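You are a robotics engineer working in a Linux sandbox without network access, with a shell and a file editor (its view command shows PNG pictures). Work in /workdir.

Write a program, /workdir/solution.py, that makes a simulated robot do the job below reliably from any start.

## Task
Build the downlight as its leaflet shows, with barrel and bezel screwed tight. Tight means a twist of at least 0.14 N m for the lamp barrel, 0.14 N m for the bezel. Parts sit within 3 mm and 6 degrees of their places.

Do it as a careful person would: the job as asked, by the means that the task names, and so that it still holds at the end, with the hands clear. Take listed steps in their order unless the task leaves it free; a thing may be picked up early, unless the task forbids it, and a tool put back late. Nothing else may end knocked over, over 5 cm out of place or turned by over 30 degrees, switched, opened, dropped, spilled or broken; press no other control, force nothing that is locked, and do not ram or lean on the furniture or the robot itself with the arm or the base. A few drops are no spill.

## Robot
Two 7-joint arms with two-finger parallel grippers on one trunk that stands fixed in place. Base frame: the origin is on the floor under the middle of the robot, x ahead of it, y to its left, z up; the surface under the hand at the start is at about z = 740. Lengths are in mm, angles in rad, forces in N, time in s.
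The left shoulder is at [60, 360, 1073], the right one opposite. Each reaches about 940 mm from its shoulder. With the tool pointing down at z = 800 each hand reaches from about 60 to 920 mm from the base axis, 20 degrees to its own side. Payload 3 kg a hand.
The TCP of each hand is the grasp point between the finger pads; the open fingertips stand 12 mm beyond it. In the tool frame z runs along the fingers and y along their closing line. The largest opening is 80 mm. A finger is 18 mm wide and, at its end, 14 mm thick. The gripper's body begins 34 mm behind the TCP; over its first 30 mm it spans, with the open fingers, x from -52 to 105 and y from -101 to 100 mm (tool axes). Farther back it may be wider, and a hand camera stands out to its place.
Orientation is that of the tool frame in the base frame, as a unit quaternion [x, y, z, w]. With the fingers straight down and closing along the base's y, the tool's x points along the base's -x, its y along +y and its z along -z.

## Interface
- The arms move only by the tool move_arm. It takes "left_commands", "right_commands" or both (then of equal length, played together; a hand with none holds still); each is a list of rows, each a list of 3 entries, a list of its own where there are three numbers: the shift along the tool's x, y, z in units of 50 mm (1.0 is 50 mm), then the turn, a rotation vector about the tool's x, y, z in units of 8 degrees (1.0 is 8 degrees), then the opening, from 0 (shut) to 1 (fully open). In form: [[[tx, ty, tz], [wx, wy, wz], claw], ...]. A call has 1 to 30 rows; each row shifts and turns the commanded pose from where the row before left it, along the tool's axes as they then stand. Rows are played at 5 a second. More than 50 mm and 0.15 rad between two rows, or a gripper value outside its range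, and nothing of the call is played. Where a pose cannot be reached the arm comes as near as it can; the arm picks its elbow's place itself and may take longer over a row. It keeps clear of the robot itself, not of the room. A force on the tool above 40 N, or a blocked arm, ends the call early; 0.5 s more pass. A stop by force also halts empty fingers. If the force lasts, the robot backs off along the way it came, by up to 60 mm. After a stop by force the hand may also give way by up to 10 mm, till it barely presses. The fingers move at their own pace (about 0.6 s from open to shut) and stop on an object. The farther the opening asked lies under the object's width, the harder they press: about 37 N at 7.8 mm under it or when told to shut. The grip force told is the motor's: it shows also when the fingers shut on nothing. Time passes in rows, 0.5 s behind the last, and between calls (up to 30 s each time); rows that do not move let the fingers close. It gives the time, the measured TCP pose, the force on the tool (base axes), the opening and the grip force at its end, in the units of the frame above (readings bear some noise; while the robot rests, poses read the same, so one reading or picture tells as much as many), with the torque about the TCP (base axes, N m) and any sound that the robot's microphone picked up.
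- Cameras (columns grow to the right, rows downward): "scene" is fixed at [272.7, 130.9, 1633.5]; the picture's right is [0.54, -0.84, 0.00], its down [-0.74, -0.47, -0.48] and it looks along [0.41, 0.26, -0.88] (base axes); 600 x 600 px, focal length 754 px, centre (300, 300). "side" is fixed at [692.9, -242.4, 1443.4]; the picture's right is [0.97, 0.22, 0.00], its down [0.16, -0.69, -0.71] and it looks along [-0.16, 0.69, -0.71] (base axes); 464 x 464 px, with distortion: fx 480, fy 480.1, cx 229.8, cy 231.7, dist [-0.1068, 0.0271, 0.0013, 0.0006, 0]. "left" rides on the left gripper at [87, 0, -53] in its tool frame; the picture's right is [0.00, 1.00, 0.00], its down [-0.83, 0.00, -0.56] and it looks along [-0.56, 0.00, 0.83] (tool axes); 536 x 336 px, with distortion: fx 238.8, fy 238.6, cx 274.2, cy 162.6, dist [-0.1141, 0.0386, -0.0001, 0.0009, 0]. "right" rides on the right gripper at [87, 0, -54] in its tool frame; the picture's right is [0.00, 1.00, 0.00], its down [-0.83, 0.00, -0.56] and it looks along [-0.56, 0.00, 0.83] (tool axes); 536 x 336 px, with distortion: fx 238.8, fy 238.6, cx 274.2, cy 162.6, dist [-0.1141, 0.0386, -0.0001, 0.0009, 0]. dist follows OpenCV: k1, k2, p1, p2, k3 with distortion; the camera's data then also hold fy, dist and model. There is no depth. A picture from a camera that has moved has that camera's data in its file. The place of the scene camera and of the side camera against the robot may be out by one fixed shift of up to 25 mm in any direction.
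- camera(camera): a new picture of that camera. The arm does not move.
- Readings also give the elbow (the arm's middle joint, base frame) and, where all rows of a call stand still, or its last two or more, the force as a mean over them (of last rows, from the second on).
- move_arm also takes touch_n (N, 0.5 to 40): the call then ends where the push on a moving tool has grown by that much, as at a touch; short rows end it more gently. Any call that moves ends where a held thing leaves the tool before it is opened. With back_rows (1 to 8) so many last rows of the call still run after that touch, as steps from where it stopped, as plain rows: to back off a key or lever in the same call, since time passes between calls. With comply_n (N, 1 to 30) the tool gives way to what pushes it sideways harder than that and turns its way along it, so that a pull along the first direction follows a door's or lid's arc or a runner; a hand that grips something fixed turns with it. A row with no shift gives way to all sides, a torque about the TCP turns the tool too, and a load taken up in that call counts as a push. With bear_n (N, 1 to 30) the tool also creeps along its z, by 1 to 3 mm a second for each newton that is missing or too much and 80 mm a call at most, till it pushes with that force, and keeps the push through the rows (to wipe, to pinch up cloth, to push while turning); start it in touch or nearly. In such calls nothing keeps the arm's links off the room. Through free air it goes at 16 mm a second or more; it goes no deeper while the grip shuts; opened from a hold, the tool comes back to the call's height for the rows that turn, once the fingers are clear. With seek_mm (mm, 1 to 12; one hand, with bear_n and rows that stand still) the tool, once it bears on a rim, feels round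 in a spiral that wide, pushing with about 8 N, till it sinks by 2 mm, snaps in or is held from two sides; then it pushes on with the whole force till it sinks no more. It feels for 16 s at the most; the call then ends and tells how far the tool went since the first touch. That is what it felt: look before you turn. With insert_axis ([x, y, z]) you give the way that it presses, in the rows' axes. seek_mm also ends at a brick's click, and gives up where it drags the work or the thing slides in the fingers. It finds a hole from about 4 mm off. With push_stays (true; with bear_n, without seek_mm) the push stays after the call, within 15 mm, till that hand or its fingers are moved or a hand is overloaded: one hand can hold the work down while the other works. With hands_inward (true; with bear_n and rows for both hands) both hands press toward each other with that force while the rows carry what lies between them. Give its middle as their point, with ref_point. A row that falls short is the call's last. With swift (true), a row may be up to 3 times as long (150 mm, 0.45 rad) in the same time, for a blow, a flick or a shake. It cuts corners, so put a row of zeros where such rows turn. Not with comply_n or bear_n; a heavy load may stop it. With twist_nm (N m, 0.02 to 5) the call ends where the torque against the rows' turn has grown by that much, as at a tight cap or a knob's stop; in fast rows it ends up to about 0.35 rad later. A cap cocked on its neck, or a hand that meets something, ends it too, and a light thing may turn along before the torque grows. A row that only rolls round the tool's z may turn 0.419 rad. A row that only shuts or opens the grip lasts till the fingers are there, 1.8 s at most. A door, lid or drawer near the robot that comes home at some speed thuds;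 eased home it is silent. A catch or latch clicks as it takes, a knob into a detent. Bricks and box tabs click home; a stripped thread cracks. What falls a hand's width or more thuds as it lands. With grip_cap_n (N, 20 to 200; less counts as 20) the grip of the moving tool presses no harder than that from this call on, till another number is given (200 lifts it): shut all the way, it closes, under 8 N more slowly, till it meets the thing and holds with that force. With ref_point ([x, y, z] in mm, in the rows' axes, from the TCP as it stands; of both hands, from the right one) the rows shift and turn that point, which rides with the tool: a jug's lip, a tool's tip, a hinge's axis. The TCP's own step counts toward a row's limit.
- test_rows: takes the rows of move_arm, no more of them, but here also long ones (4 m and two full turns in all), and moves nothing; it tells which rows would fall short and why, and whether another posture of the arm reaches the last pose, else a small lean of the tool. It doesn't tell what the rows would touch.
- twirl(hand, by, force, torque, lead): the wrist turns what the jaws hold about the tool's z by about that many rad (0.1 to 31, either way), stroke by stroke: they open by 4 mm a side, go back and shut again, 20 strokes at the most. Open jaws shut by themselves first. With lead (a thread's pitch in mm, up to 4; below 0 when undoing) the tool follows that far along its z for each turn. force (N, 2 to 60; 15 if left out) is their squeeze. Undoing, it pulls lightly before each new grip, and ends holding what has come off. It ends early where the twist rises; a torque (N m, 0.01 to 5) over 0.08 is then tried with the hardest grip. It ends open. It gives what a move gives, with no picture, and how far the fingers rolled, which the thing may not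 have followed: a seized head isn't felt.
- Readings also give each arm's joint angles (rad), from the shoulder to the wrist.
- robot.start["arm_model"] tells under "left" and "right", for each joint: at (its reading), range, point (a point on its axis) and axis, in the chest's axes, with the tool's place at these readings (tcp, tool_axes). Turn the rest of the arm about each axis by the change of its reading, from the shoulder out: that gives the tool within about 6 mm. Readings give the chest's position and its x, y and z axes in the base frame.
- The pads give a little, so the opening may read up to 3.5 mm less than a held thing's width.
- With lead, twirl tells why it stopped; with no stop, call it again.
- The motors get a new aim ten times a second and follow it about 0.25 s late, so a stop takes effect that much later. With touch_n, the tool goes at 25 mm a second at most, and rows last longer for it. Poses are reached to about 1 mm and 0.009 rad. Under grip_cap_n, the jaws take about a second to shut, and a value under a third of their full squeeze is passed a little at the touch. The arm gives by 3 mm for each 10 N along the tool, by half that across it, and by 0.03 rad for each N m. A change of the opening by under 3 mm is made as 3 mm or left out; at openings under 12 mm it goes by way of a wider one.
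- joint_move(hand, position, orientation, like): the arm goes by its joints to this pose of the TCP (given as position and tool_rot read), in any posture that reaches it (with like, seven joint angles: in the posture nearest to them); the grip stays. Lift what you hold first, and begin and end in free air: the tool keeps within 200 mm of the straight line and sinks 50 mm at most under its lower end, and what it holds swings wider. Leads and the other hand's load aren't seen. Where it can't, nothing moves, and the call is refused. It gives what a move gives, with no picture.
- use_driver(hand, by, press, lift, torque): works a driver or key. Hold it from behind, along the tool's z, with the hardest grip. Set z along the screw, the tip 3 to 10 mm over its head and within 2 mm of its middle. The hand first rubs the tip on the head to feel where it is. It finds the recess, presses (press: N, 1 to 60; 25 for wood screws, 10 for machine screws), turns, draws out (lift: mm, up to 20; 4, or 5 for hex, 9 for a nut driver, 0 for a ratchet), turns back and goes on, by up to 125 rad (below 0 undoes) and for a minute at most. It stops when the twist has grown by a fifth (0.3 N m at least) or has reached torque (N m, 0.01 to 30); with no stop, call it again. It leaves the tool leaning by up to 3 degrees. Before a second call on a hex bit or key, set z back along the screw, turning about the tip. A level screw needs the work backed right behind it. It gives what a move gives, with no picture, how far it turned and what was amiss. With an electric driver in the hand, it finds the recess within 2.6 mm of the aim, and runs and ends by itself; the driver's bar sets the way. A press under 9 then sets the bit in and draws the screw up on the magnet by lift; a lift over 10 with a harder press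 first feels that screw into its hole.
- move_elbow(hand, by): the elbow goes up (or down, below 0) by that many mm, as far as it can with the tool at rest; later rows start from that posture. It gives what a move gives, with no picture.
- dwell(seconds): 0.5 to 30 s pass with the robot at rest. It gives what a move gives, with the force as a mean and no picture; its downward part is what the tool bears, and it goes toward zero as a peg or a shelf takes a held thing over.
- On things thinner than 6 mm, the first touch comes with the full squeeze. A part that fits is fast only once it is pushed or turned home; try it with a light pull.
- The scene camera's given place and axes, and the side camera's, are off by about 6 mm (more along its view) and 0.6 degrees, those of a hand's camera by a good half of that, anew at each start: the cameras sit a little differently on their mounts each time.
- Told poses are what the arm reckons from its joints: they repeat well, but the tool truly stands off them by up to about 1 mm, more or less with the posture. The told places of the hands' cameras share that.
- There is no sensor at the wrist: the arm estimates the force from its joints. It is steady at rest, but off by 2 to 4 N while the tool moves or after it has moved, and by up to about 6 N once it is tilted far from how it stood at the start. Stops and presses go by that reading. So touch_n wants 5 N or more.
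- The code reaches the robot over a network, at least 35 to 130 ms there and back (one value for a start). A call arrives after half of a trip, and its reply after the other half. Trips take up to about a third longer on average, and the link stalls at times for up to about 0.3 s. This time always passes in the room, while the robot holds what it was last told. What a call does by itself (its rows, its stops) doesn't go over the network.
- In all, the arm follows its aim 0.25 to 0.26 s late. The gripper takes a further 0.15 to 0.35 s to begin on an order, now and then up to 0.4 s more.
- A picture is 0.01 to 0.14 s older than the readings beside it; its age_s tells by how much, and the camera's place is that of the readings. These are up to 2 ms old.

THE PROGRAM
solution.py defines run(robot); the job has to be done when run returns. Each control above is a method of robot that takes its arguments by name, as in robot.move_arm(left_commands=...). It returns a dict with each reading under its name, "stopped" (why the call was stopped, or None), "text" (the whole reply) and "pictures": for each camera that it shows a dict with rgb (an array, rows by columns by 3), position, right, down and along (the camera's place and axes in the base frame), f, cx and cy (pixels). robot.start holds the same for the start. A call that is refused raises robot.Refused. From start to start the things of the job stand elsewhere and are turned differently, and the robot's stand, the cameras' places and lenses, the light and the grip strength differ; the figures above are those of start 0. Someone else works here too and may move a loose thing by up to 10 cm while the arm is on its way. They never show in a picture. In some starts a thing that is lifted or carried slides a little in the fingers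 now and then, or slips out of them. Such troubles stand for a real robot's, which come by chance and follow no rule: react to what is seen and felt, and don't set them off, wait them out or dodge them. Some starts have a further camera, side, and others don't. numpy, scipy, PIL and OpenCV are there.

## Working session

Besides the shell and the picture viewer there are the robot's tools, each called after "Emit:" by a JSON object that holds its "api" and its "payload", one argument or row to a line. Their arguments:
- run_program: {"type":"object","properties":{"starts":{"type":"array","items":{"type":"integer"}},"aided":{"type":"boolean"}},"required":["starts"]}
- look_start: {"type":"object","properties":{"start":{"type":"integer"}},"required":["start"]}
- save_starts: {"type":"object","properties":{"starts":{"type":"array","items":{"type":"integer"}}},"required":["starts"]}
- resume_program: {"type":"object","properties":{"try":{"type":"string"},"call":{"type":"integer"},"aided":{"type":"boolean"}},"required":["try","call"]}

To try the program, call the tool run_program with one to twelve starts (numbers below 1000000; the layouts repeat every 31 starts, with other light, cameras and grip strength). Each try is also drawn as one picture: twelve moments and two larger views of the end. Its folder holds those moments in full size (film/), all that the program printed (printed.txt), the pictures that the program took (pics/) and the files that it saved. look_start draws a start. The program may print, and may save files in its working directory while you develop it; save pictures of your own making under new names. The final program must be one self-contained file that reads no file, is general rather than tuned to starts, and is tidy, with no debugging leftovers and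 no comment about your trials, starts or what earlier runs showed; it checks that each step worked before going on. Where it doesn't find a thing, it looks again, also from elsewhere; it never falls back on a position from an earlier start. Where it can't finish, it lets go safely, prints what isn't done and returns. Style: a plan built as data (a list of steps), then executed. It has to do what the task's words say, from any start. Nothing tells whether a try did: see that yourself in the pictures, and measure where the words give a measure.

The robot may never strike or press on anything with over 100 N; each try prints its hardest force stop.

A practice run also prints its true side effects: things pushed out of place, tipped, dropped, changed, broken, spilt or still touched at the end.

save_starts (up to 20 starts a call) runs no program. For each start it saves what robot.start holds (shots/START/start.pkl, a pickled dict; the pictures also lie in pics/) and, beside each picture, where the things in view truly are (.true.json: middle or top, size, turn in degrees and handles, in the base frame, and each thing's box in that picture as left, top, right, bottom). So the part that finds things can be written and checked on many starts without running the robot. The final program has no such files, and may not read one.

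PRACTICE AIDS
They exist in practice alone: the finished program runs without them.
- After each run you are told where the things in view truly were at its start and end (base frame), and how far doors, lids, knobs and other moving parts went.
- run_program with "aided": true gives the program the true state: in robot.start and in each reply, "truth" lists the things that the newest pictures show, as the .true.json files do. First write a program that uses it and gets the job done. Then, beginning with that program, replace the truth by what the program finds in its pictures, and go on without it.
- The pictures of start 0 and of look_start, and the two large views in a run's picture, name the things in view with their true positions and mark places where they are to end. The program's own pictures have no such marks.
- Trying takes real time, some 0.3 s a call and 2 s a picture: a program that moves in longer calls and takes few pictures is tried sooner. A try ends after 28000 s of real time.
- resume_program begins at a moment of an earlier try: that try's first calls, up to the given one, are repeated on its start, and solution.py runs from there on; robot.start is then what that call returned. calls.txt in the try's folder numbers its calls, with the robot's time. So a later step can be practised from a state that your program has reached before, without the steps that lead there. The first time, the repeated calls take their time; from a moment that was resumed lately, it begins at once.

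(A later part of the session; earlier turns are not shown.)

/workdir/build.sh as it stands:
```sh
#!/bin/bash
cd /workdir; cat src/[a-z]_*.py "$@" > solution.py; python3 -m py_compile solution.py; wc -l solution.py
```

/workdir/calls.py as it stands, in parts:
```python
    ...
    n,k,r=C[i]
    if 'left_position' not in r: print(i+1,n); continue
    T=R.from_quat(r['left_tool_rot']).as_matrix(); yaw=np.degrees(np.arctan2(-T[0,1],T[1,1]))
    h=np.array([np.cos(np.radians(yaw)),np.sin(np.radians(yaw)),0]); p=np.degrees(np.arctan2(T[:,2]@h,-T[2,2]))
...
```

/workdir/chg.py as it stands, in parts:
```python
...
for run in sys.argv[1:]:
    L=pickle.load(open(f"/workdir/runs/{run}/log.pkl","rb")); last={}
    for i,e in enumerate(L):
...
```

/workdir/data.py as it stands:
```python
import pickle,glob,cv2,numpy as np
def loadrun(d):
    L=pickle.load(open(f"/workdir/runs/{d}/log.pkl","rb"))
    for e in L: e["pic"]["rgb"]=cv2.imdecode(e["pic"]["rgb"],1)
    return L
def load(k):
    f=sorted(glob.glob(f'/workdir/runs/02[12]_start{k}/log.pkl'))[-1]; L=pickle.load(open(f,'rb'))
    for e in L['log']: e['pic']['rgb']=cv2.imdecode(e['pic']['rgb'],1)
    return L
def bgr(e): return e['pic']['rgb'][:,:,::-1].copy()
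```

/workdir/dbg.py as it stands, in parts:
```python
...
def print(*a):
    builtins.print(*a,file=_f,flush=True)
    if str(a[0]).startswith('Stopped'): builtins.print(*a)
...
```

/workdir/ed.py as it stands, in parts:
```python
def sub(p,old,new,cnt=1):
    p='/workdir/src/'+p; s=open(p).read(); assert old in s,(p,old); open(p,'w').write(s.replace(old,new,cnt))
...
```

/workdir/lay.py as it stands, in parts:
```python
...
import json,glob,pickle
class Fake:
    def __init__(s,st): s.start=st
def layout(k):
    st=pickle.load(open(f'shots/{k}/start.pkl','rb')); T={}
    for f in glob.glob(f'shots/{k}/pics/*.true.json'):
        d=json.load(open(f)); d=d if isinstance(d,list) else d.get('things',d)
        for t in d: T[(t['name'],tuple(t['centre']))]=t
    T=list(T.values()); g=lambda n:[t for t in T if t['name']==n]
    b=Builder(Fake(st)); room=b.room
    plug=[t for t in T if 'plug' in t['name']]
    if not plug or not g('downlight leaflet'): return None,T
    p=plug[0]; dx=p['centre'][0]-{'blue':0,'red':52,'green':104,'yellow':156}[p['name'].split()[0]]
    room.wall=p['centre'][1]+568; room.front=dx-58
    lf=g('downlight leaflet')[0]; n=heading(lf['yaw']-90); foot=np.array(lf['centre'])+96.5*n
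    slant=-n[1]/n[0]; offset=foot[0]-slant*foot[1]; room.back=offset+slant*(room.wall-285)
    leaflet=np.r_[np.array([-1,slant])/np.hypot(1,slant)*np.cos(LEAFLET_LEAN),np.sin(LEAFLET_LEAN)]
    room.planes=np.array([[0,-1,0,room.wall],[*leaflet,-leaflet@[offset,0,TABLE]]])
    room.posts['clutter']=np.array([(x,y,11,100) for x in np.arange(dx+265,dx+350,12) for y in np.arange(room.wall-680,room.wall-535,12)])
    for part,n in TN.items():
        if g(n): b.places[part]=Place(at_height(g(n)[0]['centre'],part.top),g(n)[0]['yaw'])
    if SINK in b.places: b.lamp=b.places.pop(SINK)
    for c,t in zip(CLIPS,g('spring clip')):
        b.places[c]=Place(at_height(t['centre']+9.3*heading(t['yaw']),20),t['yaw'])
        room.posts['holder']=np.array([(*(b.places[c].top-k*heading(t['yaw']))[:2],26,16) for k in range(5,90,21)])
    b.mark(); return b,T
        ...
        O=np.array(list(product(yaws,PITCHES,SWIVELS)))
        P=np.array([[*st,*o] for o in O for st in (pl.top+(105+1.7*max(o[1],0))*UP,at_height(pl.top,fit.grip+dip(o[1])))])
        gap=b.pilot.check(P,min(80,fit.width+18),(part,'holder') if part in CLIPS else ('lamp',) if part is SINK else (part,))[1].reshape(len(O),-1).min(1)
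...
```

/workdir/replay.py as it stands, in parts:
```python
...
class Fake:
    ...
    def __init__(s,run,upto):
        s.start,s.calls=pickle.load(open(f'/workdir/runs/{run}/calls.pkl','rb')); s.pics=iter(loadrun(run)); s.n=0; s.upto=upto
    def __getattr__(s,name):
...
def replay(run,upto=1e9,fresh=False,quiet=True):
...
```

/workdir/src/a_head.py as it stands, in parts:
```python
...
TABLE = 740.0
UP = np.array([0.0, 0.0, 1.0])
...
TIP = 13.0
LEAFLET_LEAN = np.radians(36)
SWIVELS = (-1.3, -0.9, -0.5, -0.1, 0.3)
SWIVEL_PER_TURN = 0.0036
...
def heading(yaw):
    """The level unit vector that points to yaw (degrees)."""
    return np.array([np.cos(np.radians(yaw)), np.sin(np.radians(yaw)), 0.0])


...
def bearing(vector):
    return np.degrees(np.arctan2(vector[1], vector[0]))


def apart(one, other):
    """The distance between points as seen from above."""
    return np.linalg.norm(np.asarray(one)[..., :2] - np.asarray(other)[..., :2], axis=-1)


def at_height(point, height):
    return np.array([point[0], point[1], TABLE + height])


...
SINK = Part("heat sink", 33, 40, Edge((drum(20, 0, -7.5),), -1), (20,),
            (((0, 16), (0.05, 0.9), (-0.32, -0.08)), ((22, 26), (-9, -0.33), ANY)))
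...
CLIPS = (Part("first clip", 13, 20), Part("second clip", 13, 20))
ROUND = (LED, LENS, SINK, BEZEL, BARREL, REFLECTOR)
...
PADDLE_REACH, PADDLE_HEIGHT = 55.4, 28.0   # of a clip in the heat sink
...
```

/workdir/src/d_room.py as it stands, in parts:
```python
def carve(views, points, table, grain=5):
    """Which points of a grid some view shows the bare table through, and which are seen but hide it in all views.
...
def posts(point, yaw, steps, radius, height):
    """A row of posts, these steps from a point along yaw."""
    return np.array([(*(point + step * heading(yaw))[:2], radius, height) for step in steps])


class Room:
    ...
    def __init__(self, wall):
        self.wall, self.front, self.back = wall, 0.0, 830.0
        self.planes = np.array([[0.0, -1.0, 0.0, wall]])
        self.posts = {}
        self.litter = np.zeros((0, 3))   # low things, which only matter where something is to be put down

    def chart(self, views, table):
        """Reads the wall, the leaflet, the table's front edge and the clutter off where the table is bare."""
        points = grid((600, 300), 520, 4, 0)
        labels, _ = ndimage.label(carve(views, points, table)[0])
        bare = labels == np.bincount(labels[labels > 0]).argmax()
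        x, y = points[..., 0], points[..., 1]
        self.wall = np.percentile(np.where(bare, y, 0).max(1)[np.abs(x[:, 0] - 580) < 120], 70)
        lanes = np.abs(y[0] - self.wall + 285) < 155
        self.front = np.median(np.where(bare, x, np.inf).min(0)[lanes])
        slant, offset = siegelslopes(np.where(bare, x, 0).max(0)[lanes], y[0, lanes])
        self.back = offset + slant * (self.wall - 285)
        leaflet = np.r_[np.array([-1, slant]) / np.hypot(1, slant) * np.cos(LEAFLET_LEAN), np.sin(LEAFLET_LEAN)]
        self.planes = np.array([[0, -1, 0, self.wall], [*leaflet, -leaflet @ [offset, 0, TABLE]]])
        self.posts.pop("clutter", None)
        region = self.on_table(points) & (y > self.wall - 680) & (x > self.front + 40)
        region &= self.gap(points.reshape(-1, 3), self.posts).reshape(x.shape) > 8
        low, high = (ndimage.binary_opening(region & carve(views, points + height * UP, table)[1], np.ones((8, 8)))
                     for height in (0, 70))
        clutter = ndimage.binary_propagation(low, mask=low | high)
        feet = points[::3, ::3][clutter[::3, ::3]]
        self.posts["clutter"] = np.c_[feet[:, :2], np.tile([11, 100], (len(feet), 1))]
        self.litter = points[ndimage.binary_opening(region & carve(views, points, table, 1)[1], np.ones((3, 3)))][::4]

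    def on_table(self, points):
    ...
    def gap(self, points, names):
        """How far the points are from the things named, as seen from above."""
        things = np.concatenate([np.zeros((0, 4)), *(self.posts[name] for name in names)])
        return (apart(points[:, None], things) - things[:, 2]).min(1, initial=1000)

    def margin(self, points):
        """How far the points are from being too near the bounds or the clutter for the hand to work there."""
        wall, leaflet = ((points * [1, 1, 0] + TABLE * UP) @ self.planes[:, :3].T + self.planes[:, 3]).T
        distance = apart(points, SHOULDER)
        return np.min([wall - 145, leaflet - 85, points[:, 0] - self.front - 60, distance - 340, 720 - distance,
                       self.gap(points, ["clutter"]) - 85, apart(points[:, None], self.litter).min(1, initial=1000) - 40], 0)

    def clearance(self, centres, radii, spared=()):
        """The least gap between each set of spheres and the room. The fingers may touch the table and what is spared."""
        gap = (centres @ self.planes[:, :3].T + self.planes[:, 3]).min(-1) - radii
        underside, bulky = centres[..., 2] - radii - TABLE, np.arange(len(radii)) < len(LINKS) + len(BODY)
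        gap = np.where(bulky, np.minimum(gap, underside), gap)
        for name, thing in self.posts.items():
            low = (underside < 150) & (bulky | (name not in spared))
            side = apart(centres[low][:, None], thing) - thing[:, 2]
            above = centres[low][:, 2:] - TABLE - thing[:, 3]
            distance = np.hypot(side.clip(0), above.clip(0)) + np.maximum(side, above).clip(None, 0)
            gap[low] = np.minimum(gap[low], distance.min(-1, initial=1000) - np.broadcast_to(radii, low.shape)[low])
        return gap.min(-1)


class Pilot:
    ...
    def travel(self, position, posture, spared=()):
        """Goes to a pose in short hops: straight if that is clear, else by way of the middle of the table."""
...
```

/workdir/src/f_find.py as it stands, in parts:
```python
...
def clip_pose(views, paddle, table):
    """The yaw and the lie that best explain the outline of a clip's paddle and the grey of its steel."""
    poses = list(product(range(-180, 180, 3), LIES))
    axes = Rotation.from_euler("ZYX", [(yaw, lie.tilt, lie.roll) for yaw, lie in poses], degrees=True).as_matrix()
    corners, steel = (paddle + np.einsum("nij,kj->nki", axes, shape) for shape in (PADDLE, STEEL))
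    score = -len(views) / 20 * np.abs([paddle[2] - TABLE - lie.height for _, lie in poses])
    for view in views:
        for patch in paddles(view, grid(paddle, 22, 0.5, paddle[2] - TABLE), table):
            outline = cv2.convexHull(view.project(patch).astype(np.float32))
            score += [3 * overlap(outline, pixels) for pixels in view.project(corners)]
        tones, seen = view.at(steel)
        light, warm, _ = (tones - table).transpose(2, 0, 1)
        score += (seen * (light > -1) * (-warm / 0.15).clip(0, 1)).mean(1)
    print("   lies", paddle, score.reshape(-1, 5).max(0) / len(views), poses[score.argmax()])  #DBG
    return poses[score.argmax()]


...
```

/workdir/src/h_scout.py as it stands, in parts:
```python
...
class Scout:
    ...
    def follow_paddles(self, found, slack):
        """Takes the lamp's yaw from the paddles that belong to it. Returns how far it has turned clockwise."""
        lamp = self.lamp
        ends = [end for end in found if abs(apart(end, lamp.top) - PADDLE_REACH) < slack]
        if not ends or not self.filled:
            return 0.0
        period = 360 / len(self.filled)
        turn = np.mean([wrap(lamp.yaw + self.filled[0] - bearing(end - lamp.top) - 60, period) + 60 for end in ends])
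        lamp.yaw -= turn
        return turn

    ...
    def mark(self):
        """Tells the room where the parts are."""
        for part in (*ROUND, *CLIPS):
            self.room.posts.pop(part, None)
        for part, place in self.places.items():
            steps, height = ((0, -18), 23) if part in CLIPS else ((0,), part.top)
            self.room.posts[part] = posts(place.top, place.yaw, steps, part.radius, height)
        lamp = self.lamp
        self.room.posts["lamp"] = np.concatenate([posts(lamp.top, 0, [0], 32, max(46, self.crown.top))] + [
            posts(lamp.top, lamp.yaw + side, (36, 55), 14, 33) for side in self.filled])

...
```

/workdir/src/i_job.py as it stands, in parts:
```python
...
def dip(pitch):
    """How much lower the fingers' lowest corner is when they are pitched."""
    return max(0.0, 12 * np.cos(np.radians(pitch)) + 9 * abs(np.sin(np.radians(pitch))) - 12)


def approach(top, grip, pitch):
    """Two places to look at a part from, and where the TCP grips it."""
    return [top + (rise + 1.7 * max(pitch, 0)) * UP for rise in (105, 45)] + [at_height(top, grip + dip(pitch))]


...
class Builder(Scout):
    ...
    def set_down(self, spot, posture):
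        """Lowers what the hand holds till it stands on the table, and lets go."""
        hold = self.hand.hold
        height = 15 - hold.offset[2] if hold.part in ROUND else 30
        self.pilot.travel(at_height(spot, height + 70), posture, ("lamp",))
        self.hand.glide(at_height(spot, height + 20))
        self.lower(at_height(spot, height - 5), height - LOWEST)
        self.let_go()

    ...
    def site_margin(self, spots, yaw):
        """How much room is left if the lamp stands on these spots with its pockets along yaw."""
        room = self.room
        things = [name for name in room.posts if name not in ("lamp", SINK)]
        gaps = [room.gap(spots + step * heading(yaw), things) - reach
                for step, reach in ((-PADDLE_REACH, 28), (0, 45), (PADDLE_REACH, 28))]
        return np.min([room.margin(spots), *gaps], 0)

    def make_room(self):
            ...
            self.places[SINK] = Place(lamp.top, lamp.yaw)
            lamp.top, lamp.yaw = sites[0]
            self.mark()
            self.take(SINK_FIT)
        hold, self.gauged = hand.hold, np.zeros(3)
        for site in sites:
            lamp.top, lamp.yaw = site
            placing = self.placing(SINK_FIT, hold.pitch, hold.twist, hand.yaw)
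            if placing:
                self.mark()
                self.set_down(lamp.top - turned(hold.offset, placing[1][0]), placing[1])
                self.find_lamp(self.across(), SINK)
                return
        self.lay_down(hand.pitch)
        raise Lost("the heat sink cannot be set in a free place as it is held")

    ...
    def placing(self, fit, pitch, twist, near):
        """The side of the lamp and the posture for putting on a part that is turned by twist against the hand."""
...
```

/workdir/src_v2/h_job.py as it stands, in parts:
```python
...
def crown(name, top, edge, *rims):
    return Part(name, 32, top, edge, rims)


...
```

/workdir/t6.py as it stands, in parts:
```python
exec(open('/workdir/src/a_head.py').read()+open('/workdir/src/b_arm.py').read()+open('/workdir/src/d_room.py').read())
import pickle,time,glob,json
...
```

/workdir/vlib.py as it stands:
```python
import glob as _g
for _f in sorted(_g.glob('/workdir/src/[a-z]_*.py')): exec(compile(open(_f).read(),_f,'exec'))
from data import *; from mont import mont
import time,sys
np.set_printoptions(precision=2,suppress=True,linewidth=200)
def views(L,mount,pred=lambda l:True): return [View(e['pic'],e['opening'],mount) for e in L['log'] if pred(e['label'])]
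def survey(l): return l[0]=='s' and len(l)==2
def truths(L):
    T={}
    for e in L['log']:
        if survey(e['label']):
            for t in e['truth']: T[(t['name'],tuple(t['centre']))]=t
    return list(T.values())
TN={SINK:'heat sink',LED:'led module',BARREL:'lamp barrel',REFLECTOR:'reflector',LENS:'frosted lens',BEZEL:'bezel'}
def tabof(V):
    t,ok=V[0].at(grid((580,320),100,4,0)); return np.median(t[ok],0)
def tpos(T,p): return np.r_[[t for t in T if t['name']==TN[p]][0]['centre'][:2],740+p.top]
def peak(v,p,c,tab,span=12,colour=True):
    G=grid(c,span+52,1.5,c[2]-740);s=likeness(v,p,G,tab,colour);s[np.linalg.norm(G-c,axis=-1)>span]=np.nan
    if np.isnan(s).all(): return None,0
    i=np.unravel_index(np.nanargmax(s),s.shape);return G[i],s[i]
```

View /workdir/pics/litter.png

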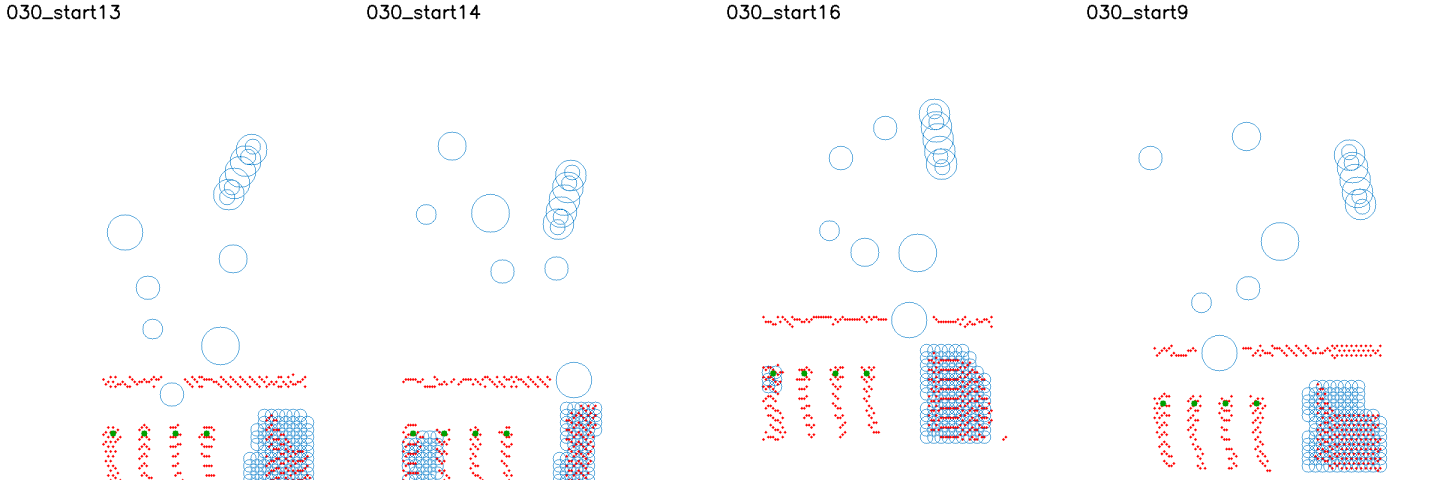

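```bash
cd /workdir && cat > t45.py <<'E'
# least modelled gap to the leaflet for each run, with whether it was pushed
from replay import *
import re,glob
from scipy.spatial.transform import Rotation as R
import vlib
for run in sorted(os.listdir('runs')):
    if not re.match('030|029',run): continue
    st,C=pickle.load(open(f'runs/{run}/calls.pkl','rb')); cams=[i for i,c in enumerate(C) if c[0]=='camera']
    N=replay(run,upto=cams[5]+1); b=N['b']; room=b.room
    L=pickle.load(open(f"runs/{run}/log.pkl","rb")); lf=[t for e in L for t in e['truth'] if 'leaflet' in t['name']]
    n=vlib.heading(lf[0]['yaw']-90)
    idx=[i for i,c in enumerate(C) if 'left_position' in c[2]]
    P=np.array([C[i][2]['left_position'] for i in idx]); T=R.from_quat([C[i][2]['left_tool_rot'] for i in idx]).as_matrix()
    B=N['BODY']; c=P[:,None]+np.einsum('nij,kj->nki',T,B[:,:3]); g=c@room.planes[1,:3]+room.planes[1,3]-B[:,3]
    k=np.unravel_index(g.argmin(),g.shape)
    foot=np.array(lf[0]['centre']); print(run,'gap',g.min().round(1),'call',idx[k[0]]+1,B[k[1]],c[k].round(),'centre off plane',(foot@room.planes[1,:3]+room.planes[1,3]).round(1),'yaw',lf[0]['yaw'],round(vlib.bearing(room.planes[1])+90-360*(vlib.bearing(room.planes[1])>0),1),'moved',np.subtract(lf[-1]['centre'],lf[0]['centre']),lf[0].get('size'))
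E
python3 t45.py | grep -v '^end'
```

```text
029_start3 gap 49.6 call 235 [105.  -8. -54.   8.] [795. 236. 760.] centre off plane -0.3 yaw -74.0 -73.9 moved [0. 0. 0.] [420.0, 193.0, 265.0]
029_start4 gap 24.2 call 180 [105.   8. -54.   8.] [684. 476. 762.] centre off plane 1.3 yaw -90.0 -90.0 moved [0. 0. 0.] [420.0, 193.0, 265.0]
029_start5 gap 68.1 call 142 [ 12.  93. -43.   9.] [874. 306. 815.] centre off plane 3.5 yaw -96.0 -95.9 moved [0. 0. 0.] [420.0, 193.0, 265.0]
029_start8 gap 30.8 call 44 [-12.  93. -43.   9.] [700. 108. 829.] centre off plane -0.7 yaw -86.0 -86.2 moved [0. 0. 0.] [420.0, 193.0, 265.0]
030_start13 gap 30.8 call 55 [-12. -93. -43.   9.] [807. 418. 807.] centre off plane 1.5 yaw -87.0 -87.7 moved [0. 0. 0.] [420.0, 193.0, 265.0]
030_start14 gap 38.7 call 121 [-12. -93. -43.   9.] [747. 404. 805.] centre off plane 0.3 yaw -97.0 -97.5 moved [0. 0. 0.] [420.0, 193.0, 265.0]
030_start15 gap 7.6 call 116 [ 12.  93. -43.   9.] [752. 332. 814.] centre off plane -0.6 yaw -86.0 -86.5 moved [0. 0. 0.] [420.0, 193.0, 265.0]
030_start16 gap 4.2 call 56 [-12. -93. -43.   9.] [748. 539. 805.] centre off plane 3.2 yaw -83.0 -82.5 moved [4. 0. 0.] [420.0, 193.0, 265.0]
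030_start17 gap 5.9 call 98 [-12. -93. -43.   9.] [874. 374. 807.] centre off plane 2.1 yaw -89.0 -90.0 moved [5. 0. 0.] [420.0, 193.0, 265.0]
030_start18 gap 134.6 call 8 [-12.  93. -43.   9.] [831. 346. 989.] centre off plane 2.9 yaw -90.0 -90.0 moved [0. 0. 0.] [420.0, 193.0, 265.0]
030_start19 gap 131.4 call 8 [-12.  93. -43.   9.] [774. 343. 989.] centre off plane 1.9 yaw -87.0 -87.6 moved [0. 0. 0.] [420.0, 193.0, 265.0]
030_start9 gap 8.3 call 105 [-12.  93. -43.   9.] [842. 456. 805.] centre off plane 0.5 yaw -89.0 -90.0 moved [1. 1. 0.] [420.0, 193.0, 265.0]
```

```bash
cd /workdir && cp -r src src_v3 && cat > e1.py <<'E'
from ed import *
sub('d_room.py','''        self.posts = {}
        self.litter = np.zeros((0, 3))   # low things, which only matter where something is to be put down
''','''        self.posts = {}
''')
sub('d_room.py','''        self.planes = np.array([[0, -1, 0, self.wall], [*leaflet, -leaflet @ [offset, 0, TABLE]]])
        self.posts.pop("clutter", None)
''','''        self.planes = np.array([[0, -1, 0, self.wall], [*leaflet, -leaflet @ [offset, 0, TABLE] - LEAFLET_MARGIN]])
        self.posts["clutter"] = self.posts["litter"] = np.zeros((0, 4))
''')
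sub('d_room.py','''        self.litter = points[ndimage.binary_opening(region & carve(views, points, table, 1)[1], np.ones((3, 3)))][::4]
''','''        feet = points[ndimage.binary_opening(region & carve(views, points, table, 1)[1], np.ones((3, 3)))][::4]
        self.posts["litter"] = np.c_[feet[:, :2], np.tile([3, 13], (len(feet), 1))]
''')
sub('d_room.py','''        return np.min([wall - 145, leaflet - 85, points[:, 0] - self.front - 60, distance - 340, 720 - distance,
                       self.gap(points, ["clutter"]) - 85, apart(points[:, None], self.litter).min(1, initial=1000) - 40], 0)
''','''        return np.min([wall - 145, leaflet - 80, points[:, 0] - self.front - 60, distance - 340, 720 - distance,
                       self.gap(points, ["clutter"]) - 85], 0)
''')
sub('d_room.py','''        """The least gap between each set of spheres and the room. The fingers may touch the table and what is spared."""''',
'''        """The least gap between each set of spheres and the room.

        The fingers may touch the table and what is spared. Litter may be flat, so it never closes the gap."""''')
sub('d_room.py','''            gap[low] = np.minimum(gap[low], distance.min(-1, initial=1000) - np.broadcast_to(radii, low.shape)[low])
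''','''            distance = distance.min(-1, initial=1000) - np.broadcast_to(radii, low.shape)[low]
            gap[low] = np.minimum(gap[low], distance.clip(-9) + 12 if name == "litter" else distance)
''')
sub('a_head.py','LEAFLET_LEAN = np.radians(36)\n','LEAFLET_LEAN, LEAFLET_MARGIN = np.radians(36), 8\n')
sub('h_scout.py','''        for part in (*ROUND, *CLIPS):
            self.room.posts.pop(part, None)
''','''        for name in (*ROUND, *CLIPS, "lamp"):
            self.room.posts.pop(name, None)
''')
sub('h_scout.py','''        lamp = self.lamp
        self.room.posts["lamp"] = np.concatenate([posts(lamp.top, 0, [0], 32, max(46, self.crown.top))] + [
            posts(lamp.top, lamp.yaw + side, (36, 55), 14, 33) for side in self.filled])
''','''        lamp, hold = self.lamp, self.hand.hold
        if SINK not in (*self.places, hold and hold.part):
            self.room.posts["lamp"] = np.concatenate([posts(lamp.top, 0, [0], 32, max(46, self.crown.top))] + [
                posts(lamp.top, lamp.yaw + side, (36, 55), 14, 33) for side in self.filled])
''')
sub('i_job.py','''    return [top + (rise + 1.7 * max(pitch, 0)) * UP for rise in (105, 45)] + [at_height(top, grip + dip(pitch))]''',
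'''    return [top + 105 * UP, top + (45 + 1.7 * max(pitch, 0)) * UP, at_height(top, grip + dip(pitch))]''')
sub('i_job.py','((-PADDLE_REACH, 28), (0, 45), (PADDLE_REACH, 28))','((-PADDLE_REACH, 34), (0, 45), (PADDLE_REACH, 34))')
sub('i_job.py','''            if placing:
                self.mark()
                self.set_down''','''            if placing:
                self.set_down''')
sub('i_job.py','''        self.pilot.travel(at_height(spot, height + 70), posture, ("lamp",))''','''        self.pilot.travel(at_height(spot, height + 70), posture)''')
sub('i_job.py','''placing[1][0]), placing[1])
                self.find_lamp''','''placing[1][0]), placing[1])
                self.mark()
                self.find_lamp''')
E
python3 e1.py && sed -i 's/-leaflet@\[offset,0,TABLE\]\]\])/-leaflet@[offset,0,TABLE]-MARG]])/; s/^class Fake:/MARG=float(sys.argv[1]) if len(sys.argv)>1 else 8\nclass Fake:/; s/(pl.top+(105+1.7\*max(o\[1\],0))\*UP,/(pl.top+105*UP,/' lay.py && python3 lay.py 8
```

```text
0 no data
1 no data
2 no data
3 no data
4 no data
5 no data
6 no data
7 no data
8 no data
9 no data
10 no data
11    33   11   36   24   40   27   36   34 546 719 330.0
12 no data
13 no data
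14 no data
15    29   -5   23   24   40   38   36   34 546 723 330.0
16 no data
17    22   -3   40   24   39   23   35   34 546 841 430.0
18 no data
19    -7  -11   40   24   39   21   36   34 546 768 330.0
20 no data
21 no data
22 no data
23 no data
24 no data
25 no data
26 no data
27 no data
28 no data
29 no data
30 no data
```

```bash
cd /workdir && ./build.sh dbg.py
```

```text
1484 solution.py
```

Emit:
{"api": "run_program", "payload": {
  "starts": [14,16,18,19,20,21,22,23],
  "aided": true
}}

```text
start 14: the program ran to its end; ended at 853 s after 827 calls; force stops 0; side effects: none; picture: runs/031_start14/film.png
truly, at the start (base frame, mm): heat sink middle [519.0, 344.0, 763.0], turned 24.0 degrees; led module middle [412.0, 342.0, 744.0], turned -138.0 degrees; spring clip middle [633.0, 328.0, 754.0], turned -104.0 degrees; spring clip middle [652.0, 402.0, 754.0], turned 76.0 degrees; reflector middle [538.0, 247.0, 750.0], turned 126.0 degrees; frosted lens middle [628.0, 252.0, 746.0], turned -111.0 degrees; lamp barrel middle [456.0, 455.0, 757.0], turned 115.0 degrees; bezel middle [657.0, 66.0, 750.0], turned 107.0 degrees; blue plug middle [388.0, -22.0, 746.0], turned 90.0 degrees; red plug middle [440.0, -22.0, 746.0], turned 90.0 degrees; green plug middle [492.0, -22.0, 746.0], turned 90.0 degrees; yellow plug middle [544.0, -22.0, 746.0], turned 90.0 degrees
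truly, at the end (base frame, mm): heat sink middle [529.0, 348.0, 763.0], turned 150.0 degrees; led module middle [529.0, 348.0, 784.0], turned -31.0 degrees; spring clip middle [489.0, 372.0, 762.0], turned 150.0 degrees; spring clip middle [569.0, 324.0, 762.0], turned -30.0 degrees; reflector middle [529.0, 348.0, 800.0], turned -22.0 degrees; frosted lens middle [529.0, 349.0, 813.0], turned 111.0 degrees; lamp barrel middle [529.0, 348.0, 789.0], turned -119.0 degrees; bezel middle [529.0, 348.0, 811.0], turned -31.0 degrees; clip holder middle [642.0, 365.0, 748.0], turned -104.0 degrees; downlight leaflet middle [837.0, 254.0, 873.0], turned -97.0 degrees; brown mailer left inner wall middle [493.0, -577.0, 741.0], turned to 0.0 degrees (shut 90.0, open 0.0); yellow plug middle [544.0, -22.0, 746.0], turned 90.0 degrees; socket lid middle [672.0, -555.0, 794.0], turned to -0.0 degrees (shut 0.0, open 115.0); green plug middle [492.0, -22.0, 746.0], turned 90.0 degrees; red plug middle [440.0, -22.0, 746.0], turned 90.0 degrees
truly, parts that move: socket lid turns from 0 (shut) to 115 (open) degrees: -0 at the start, -0 to -0 on the way, -0 at the end; brown mailer left inner wall turns from 90 (shut) to 0 (open) degrees: 0 at the start, 0 to 0 on the way, 0 at the end

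start 16: the program did not end by itself; ended at 283 s after 240 calls; force stops 0; side effects: none; picture: runs/031_start16/film.png
truly, at the start (base frame, mm): heat sink middle [627.0, 278.0, 763.0], turned 145.0 degrees; led module middle [481.0, 316.0, 744.0], turned 0.0 degrees; spring clip middle [667.0, 429.0, 754.0], turned -83.0 degrees; spring clip middle [657.0, 505.0, 754.0], turned 97.0 degrees; reflector middle [500.0, 436.0, 750.0], turned 153.0 degrees; frosted lens middle [573.0, 486.0, 746.0], turned 88.0 degrees; lamp barrel middle [539.0, 279.0, 757.0], turned -176.0 degrees; bezel middle [614.0, 166.0, 750.0], turned -35.0 degrees; green plug middle [492.0, 78.0, 746.0], turned 90.0 degrees; red plug middle [440.0, 78.0, 746.0], turned 90.0 degrees; yellow plug middle [544.0, 78.0, 746.0], turned 90.0 degrees; blue plug middle [388.0, 78.0, 746.0], turned 90.0 degrees
truly, at the end (base frame, mm): heat sink middle [601.0, 352.0, 763.0], turned 120.0 degrees; led module middle [481.0, 316.0, 744.0], turned 0.0 degrees; spring clip middle [625.0, 312.0, 762.0], turned -60.0 degrees; spring clip middle [578.0, 393.0, 762.0], turned 120.0 degrees; reflector middle [500.0, 436.0, 750.0], turned 153.0 degrees; frosted lens middle [573.0, 486.0, 746.0], turned 88.0 degrees; lamp barrel middle [539.0, 279.0, 757.0], turned -176.0 degrees; bezel middle [614.0, 166.0, 750.0], turned -35.0 degrees; clip holder middle [661.0, 469.0, 748.0], turned -83.0 degrees; downlight leaflet middle [832.0, 375.0, 873.0], turned -83.0 degrees; yellow plug middle [544.0, 78.0, 746.0], turned 90.0 degrees; green plug middle [492.0, 78.0, 746.0], turned 90.0 degrees; red plug middle [440.0, 78.0, 746.0], turned 90.0 degrees; blue plug middle [388.0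, 78.0, 746.0], turned 90.0 degrees; brown mailer left inner wall middle [493.0, -477.0, 741.0], turned to 0.0 degrees (shut 90.0, open 0.0); socket lid middle [672.0, -455.0, 794.0], turned to -0.0 degrees (shut 0.0, open 115.0)
truly, parts that move: brown mailer left inner wall turns from 90 (shut) to 0 (open) degrees: 0 at the start, 0 to 0 on the way, 0 at the end; socket lid turns from 0 (shut) to 115 (open) degrees: -0 at the start, -0 to -0 on the way, -0 at the end

start 18: the program did not end by itself; ended at 53 s after 39 calls; force stops 0; side effects: none; picture: runs/031_start18/film.png
truly, at the start (base frame, mm): heat sink middle [598.0, 358.0, 763.0], turned -65.0 degrees; led module middle [753.0, 199.0, 744.0], turned 77.0 degrees; spring clip middle [736.0, 339.0, 754.0], turned -108.0 degrees; spring clip middle [760.0, 411.0, 754.0], turned 72.0 degrees; reflector middle [602.0, 270.0, 750.0], turned -88.0 degrees; frosted lens middle [496.0, 328.0, 746.0], turned 35.0 degrees; lamp barrel middle [613.0, 150.0, 757.0], turned 66.0 degrees; bezel middle [640.0, 460.0, 750.0], turned -162.0 degrees; yellow plug middle [644.0, -22.0, 746.0], turned 90.0 degrees; green plug middle [592.0, -22.0, 746.0], turned 90.0 degrees; red plug middle [540.0, -22.0, 746.0], turned 90.0 degrees; blue plug middle [488.0, -22.0, 746.0], turned 90.0 degrees; wiring chart middle [1007.0, -215.0, 933.0], turned -90.0 degrees
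truly, at the end (base frame, mm): heat sink middle [598.0, 358.0, 763.0], turned -65.0 degrees; led module middle [753.0, 199.0, 744.0], turned 77.0 degrees; spring clip middle [736.0, 339.0, 754.0], turned -108.0 degrees; spring clip middle [760.0, 411.0, 754.0], turned 72.0 degrees; reflector middle [602.0, 270.0, 750.0], turned -88.0 degrees; frosted lens middle [496.0, 328.0, 746.0], turned 35.0 degrees; lamp barrel middle [613.0, 150.0, 757.0], turned 66.0 degrees; bezel middle [640.0, 460.0, 750.0], turned -162.0 degrees; clip holder middle [748.0, 375.0, 748.0], turned -108.0 degrees; downlight leaflet middle [921.0, 288.0, 873.0], turned -90.0 degrees; green plug middle [592.0, -22.0, 746.0], turned 90.0 degrees; yellow plug middle [644.0, -22.0, 746.0], turned 90.0 degrees; red plug middle [540.0, -22.0, 746.0], turned 90.0 degrees; blue plug middle [488.0, -22.0, 746.0], turned 90.0 degrees

start 19: the program did not end by itself; ended at 635 s after 518 calls; force stops 0; side effects: none; picture: runs/031_start19/film.png
truly, at the start (base frame, mm): heat sink middle [498.0, 192.0, 763.0], turned 166.0 degrees; led module middle [539.0, 391.0, 744.0], turned 20.0 degrees; spring clip middle [712.0, 224.0, 754.0], turned -90.0 degrees; spring clip middle [711.0, 300.0, 754.0], turned 90.0 degrees; reflector middle [585.0, 161.0, 750.0], turned 65.0 degrees; frosted lens middle [710.0, 111.0, 746.0], turned -41.0 degrees; lamp barrel middle [420.0, 326.0, 757.0], turned -174.0 degrees; bezel middle [367.0, 141.0, 750.0], turned -79.0 degrees; yellow plug middle [544.0, -22.0, 746.0], turned 90.0 degrees; green plug middle [492.0, -22.0, 746.0], turned 90.0 degrees; red plug middle [440.0, -22.0, 746.0], turned 90.0 degrees; blue plug middle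 [388.0, -22.0, 746.0], turned 90.0 degrees; clip holder middle [712.0, 262.0, 748.0], turned -90.0 degrees; downlight leaflet middle [865.0, 245.0, 873.0], turned -87.0 degrees; wiring chart middle [907.0, -215.0, 933.0], turned -90.0 degrees
truly, at the end (base frame, mm): heat sink middle [497.0, 194.0, 763.0], turned 4.0 degrees; led module middle [496.0, 194.0, 784.0], turned 4.0 degrees; spring clip middle [450.0, 191.0, 762.0], turned -176.0 degrees; spring clip middle [543.0, 197.0, 762.0], turned 4.0 degrees; reflector middle [497.0, 193.0, 800.0], turned 65.0 degrees; frosted lens middle [710.0, 111.0, 746.0], turned -41.0 degrees; lamp barrel middle [497.0, 194.0, 789.0], turned 97.0 degrees; bezel middle [367.0, 141.0, 750.0], turned -79.0 degrees; green plug middle [492.0, -22.0, 746.0], turned 90.0 degrees; yellow plug middle [544.0, -22.0, 746.0], turned 90.0 degrees; red plug middle [440.0, -22.0, 746.0], turned 90.0 degrees; clip holder middle [712.0, 262.0, 748.0], turned -90.0 degrees; blue plug middle [388.0, -22.0, 746.0], turned 90.0 degrees; downlight leaflet middle [865.0, 245.0, 873.0], turned -87.0 degrees; brown mailer left inner wall middle [493.0, -577.0, 741.0], turned to 0.0 degrees (shut 90.0, open 0.0); socket lid middle [672.0, -555.0, 794.0], turned to -0.0 degrees (shut 0.0, open 115.0)
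truly, parts that move: brown mailer left inner wall turns from 90 (shut) to 0 (open) degrees: 0 at the start, 0 to 0 on the way, 0 at the end; socket lid turns from 0 (shut) to 115 (open) degrees: -0 at the start, -0 to -0 on the way, -0 at the end

start 20: the program did not end by itself; ended at 160 s after 131 calls; force stops 0; side effects: none; picture: runs/031_start20/film.png
truly, at the start (base frame, mm): heat sink middle [661.0, 257.0, 763.0], turned -145.0 degrees; led module middle [710.0, 423.0, 744.0], turned -78.0 degrees; spring clip middle [608.0, 353.0, 754.0], turned -90.0 degrees; spring clip middle [609.0, 429.0, 754.0], turned 90.0 degrees; reflector middle [516.0, 517.0, 750.0], turned 71.0 degrees; frosted lens middle [472.0, 447.0, 746.0], turned -130.0 degrees; lamp barrel middle [440.0, 222.0, 757.0], turned 68.0 degrees; bezel middle [663.0, 139.0, 750.0], turned -140.0 degrees; blue plug middle [438.0, 28.0, 746.0], turned 90.0 degrees; red plug middle [490.0, 28.0, 746.0], turned 90.0 degrees; green plug middle [542.0, 28.0, 746.0], turned 90.0 degrees; yellow plug middle [594.0, 28.0, 746.0], turned 90.0 degrees; clip holder middle [608.0, 391.0, 748.0], turned -90.0 degrees
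truly, at the end (base frame, mm): heat sink middle [661.0, 257.0, 763.0], turned -145.0 degrees; led module middle [710.0, 423.0, 744.0], turned -78.0 degrees; spring clip middle [699.0, 284.0, 762.0], turned 35.0 degrees; spring clip middle [623.0, 231.0, 762.0], turned -145.0 degrees; reflector middle [516.0, 517.0, 750.0], turned 71.0 degrees; frosted lens middle [472.0, 447.0, 746.0], turned -130.0 degrees; lamp barrel middle [440.0, 222.0, 757.0], turned 68.0 degrees; bezel middle [663.0, 139.0, 750.0], turned -140.0 degrees; clip holder middle [608.0, 391.0, 748.0], turned -90.0 degrees; downlight leaflet middle [881.0, 362.0, 873.0], turned -88.0 degrees; yellow plug middle [594.0, 28.0, 746.0], turned 90.0 degrees; green plug middle [542.0, 28.0, 746.0], turned 90.0 degrees; red plug middle [490.0, 28.0, 746.0], turned 90.0 degrees; blue plug middle [438.0, 28.0, 746.0], turned 90.0 degrees; brown mailer left inner wall middle [543.0, -527.0, 741.0], turned to 0.0 degrees (shut 90.0, open 0.0); brown mailer left wall top middle [543.0, -564.0, 741.0], turned to 0.0 degrees (shut 90.0, open 0.0)
truly, parts that move: brown mailer left inner wall turns from 90 (shut) to 0 (open) degrees: 0 at the start, 0 to 0 on the way, 0 at the end; socket lid turns from 0 (shut) to 115 (open) degrees: -0 at the start, -0 to -0 on the way, -0 at the end; brown mailer left wall top turns from 90 (shut) to 0 (open) degrees: 0 at the start, 0 to 0 on the way, 0 at the end

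start 21: the program ran to its end; ended at 1479 s after 1377 calls; force stops 0; side effects: none; picture: runs/031_start21/film.png
truly, at the start (base frame, mm): heat sink middle [486.0, 315.0, 763.0], turned 39.0 degrees; led module middle [475.0, 463.0, 744.0], turned 163.0 degrees; spring clip middle [693.0, 216.0, 754.0], turned -83.0 degrees; spring clip middle [683.0, 292.0, 754.0], turned 97.0 degrees; reflector middle [568.0, 277.0, 750.0], turned 172.0 degrees; frosted lens middle [583.0, 105.0, 746.0], turned -56.0 degrees; lamp barrel middle [596.0, 386.0, 757.0], turned 48.0 degrees; bezel middle [677.0, 81.0, 750.0], turned 105.0 degrees; red plug middle [490.0, -22.0, 746.0], turned 90.0 degrees; blue plug middle [438.0, -22.0, 746.0], turned 90.0 degrees; green plug middle [542.0, -22.0, 746.0], turned 90.0 degrees; yellow plug middle [594.0, -22.0, 746.0], turned 90.0 degrees; clip holder middle [688.0, 254.0, 748.0], turned -83.0 degrees
truly, at the end (base frame, mm): heat sink middle [506.0, 299.0, 763.0], turned 158.0 degrees; led module middle [506.0, 299.0, 784.0], turned 158.0 degrees; spring clip middle [463.0, 317.0, 762.0], turned 158.0 degrees; spring clip middle [550.0, 282.0, 762.0], turned -22.0 degrees; reflector middle [506.0, 299.0, 800.0], turned 25.0 degrees; frosted lens middle [505.0, 299.0, 813.0], turned 156.0 degrees; lamp barrel middle [506.0, 299.0, 789.0], turned 169.0 degrees; bezel middle [506.0, 299.0, 811.0], turned -44.0 degrees; clip holder middle [689.0, 254.0, 748.0], turned -82.0 degrees; downlight leaflet middle [872.0, 268.0, 873.0], turned -81.0 degrees; green plug middle [542.0, -22.0, 746.0], turned 90.0 degrees; red plug middle [490.0, -22.0, 746.0], turned 90.0 degrees; yellow plug middle [594.0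, -22.0, 746.0], turned 90.0 degrees; blue plug middle [438.0, -22.0, 746.0], turned 90.0 degrees; brown mailer left inner wall middle [543.0, -577.0, 741.0], turned to 0.0 degrees (shut 90.0, open 0.0)
truly, parts that move: brown mailer left inner wall turns from 90 (shut) to 0 (open) degrees: 0 at the start, 0 to 0 on the way, 0 at the end

start 22: the program did not end by itself; ended at 53 s after 37 calls; force stops 0; side effects: none; picture: runs/031_start22/film.png
truly, at the start (base frame, mm): heat sink middle [570.0, 485.0, 763.0], turned 1.0 degrees; led module middle [553.0, 199.0, 744.0], turned 33.0 degrees; spring clip middle [751.0, 297.0, 754.0], turned -56.0 degrees; spring clip middle [708.0, 361.0, 754.0], turned 124.0 degrees; reflector middle [577.0, 118.0, 750.0], turned 61.0 degrees; frosted lens middle [742.0, 122.0, 746.0], turned -173.0 degrees; lamp barrel middle [504.0, 300.0, 757.0], turned -110.0 degrees; bezel middle [689.0, 208.0, 750.0], turned -179.0 degrees; blue plug middle [488.0, -22.0, 746.0], turned 90.0 degrees; red plug middle [540.0, -22.0, 746.0], turned 90.0 degrees; green plug middle [592.0, -22.0, 746.0], turned 90.0 degrees; yellow plug middle [644.0, -22.0, 746.0], turned 90.0 degrees
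truly, at the end (base frame, mm): heat sink middle [570.0, 485.0, 763.0], turned 1.0 degrees; led module middle [553.0, 199.0, 744.0], turned 33.0 degrees; spring clip middle [751.0, 297.0, 754.0], turned -56.0 degrees; spring clip middle [708.0, 361.0, 754.0], turned 124.0 degrees; reflector middle [577.0, 118.0, 750.0], turned 61.0 degrees; frosted lens middle [742.0, 122.0, 746.0], turned -173.0 degrees; lamp barrel middle [504.0, 300.0, 757.0], turned -110.0 degrees; bezel middle [689.0, 208.0, 750.0], turned -179.0 degrees; red plug middle [540.0, -22.0, 746.0], turned 90.0 degrees; clip holder middle [729.0, 329.0, 748.0], turned -56.0 degrees; green plug middle [592.0, -22.0, 746.0], turned 90.0 degrees; blue plug middle [488.0, -22.0, 746.0], turned 90.0 degrees; yellow plug middle [644.0, -22.0, 746.0], turned 90.0 degrees; downlight leaflet middle [970.0, 293.0, 873.0], turned -78.0 degrees

start 23: the program ran to its end; ended at 195 s after 139 calls; force stops 0; side effects: none; picture: runs/031_start23/film.png
truly, at the start (base frame, mm): heat sink middle [668.0, 263.0, 763.0], turned -34.0 degrees; led module middle [655.0, 538.0, 744.0], turned -143.0 degrees; spring clip middle [699.0, 363.0, 754.0], turned -125.0 degrees; spring clip middle [743.0, 426.0, 754.0], turned 55.0 degrees; reflector middle [459.0, 303.0, 750.0], turned 149.0 degrees; frosted lens middle [796.0, 276.0, 746.0], turned -109.0 degrees; lamp barrel middle [550.0, 331.0, 757.0], turned 41.0 degrees; bezel middle [713.0, 151.0, 750.0], turned 64.0 degrees; blue plug middle [488.0, 28.0, 746.0], turned 90.0 degrees; red plug middle [540.0, 28.0, 746.0], turned 90.0 degrees; green plug middle [592.0, 28.0, 746.0], turned 90.0 degrees; yellow plug middle [644.0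, 28.0, 746.0], turned 90.0 degrees
truly, at the end (base frame, mm): heat sink middle [668.0, 263.0, 763.0], turned -33.0 degrees; led module middle [655.0, 538.0, 744.0], turned -143.0 degrees; spring clip middle [707.0, 238.0, 762.0], turned -33.0 degrees; spring clip middle [839.0, 481.0, 744.0], turned -53.0 degrees; reflector middle [459.0, 303.0, 750.0], turned 149.0 degrees; frosted lens middle [796.0, 276.0, 746.0], turned -109.0 degrees; lamp barrel middle [550.0, 331.0, 757.0], turned 41.0 degrees; bezel middle [713.0, 151.0, 750.0], turned 64.0 degrees; downlight leaflet middle [970.0, 360.0, 873.0], turned -91.0 degrees; clip holder middle [721.0, 395.0, 748.0], turned -125.0 degrees; brown mailer left inner wall middle [593.0, -527.0, 741.0], turned to 0.0 degrees (shut 90.0, open 0.0)
truly, parts that move: brown mailer left inner wall turns from 90 (shut) to 0 (open) degrees: 0 at the start, 0 to 0 on the way, 0 at the end
Stopped: the second clip is out of reach. Not done: put the second clip in; set the LED module on its pins; set the barrel on; screw the barrel tight; put the reflector in; lay the lens on; set the bezel on; screw the bezel tight.
```

```bash
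cd /workdir; for r in 16 18 19 20 22; do echo "## $r"; ls runs/031_start$r; tail -5 runs/031_start$r/printed.txt | cut -c1-300; tail -3 runs/031_start$r/out.txt | cut -c1-250;  tail -2 runs/031_start$r/calls.txt | cut -c1-200; done; df -h /workdir /tmp; free -m
```

```text
## 16
calls.txt
film
film.png
out.txt
pics
printed.txt
solution.py
   yaw 121.1
   paddles [array([ 0.28, -1.31,  0.34]), array([ 0.31, -0.85,  0.79])]
== set the LED module on its pins
239 283.3 s joint_move
240 283.4 s camera
## 18
calls.txt
film
film.png
out.txt
pics
printed.txt
solution.py
     sight heat sink 0.86 (0.96, array([598.61, 357.73, 780.  ]))
   lamp [598.25 357.72 780.46] [0.04 0.18 0.46]
   yaw -65.7
38 53.3 s joint_move
39 53.4 s camera
## 19
calls.txt
film
film.png
out.txt
pics
printed.txt
solution.py
     sight lamp with the reflector 0.8 (0.89, array([496.94, 193.6 , 810.  ]))
   lamp [496.86 192.22 808.11] [ 0.39 -2.16 -1.89]
== lay the lens on
517 634.9 s joint_move
518 635.1 s camera
## 20
calls.txt
film
film.png
out.txt
pics
printed.txt
solution.py
   yaw 34.9
   paddles [array([ 0.05, -0.56, -0.08]), array([ 0.12,  0.09, -0.05])]
== set the LED module on its pins
130 159.7 s joint_move
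131 159.8 s camera
## 22
calls.txt
film
film.png
out.txt
pics
printed.txt
solution.py
survey {'LED module': (array([552.47, 198.54, 747.5 ]), 0.0), 'lens': (array([741.96, 120.71, 752.  ]), 0.0), 'bezel': (array([689.4 , 206.79, 761.  ]), 0.0), 'barrel': (array([502.99, 298.66, 774.  ]), 0.0), 'reflector': (array([576.51, 116.81, 760.
== give the heat sink room
site [-85.0, -85.0, -85.0, -85.0, -85.0, -85.0] (array([581.65, 374.  , 780.  ]), 90) 20.0
36 52.9 s joint_move
37 53.0 s camera
Filesystem      Size  Used Avail Use% Mounted on
/dev/vda        252G  3.6G   78G   5% /
/dev/vda        252G  3.6G   78G   5% /
               total        used        free      shared  buff/cache   available
Mem:            3984         343        3569          13         291        3640
Swap:              0           0           0
```

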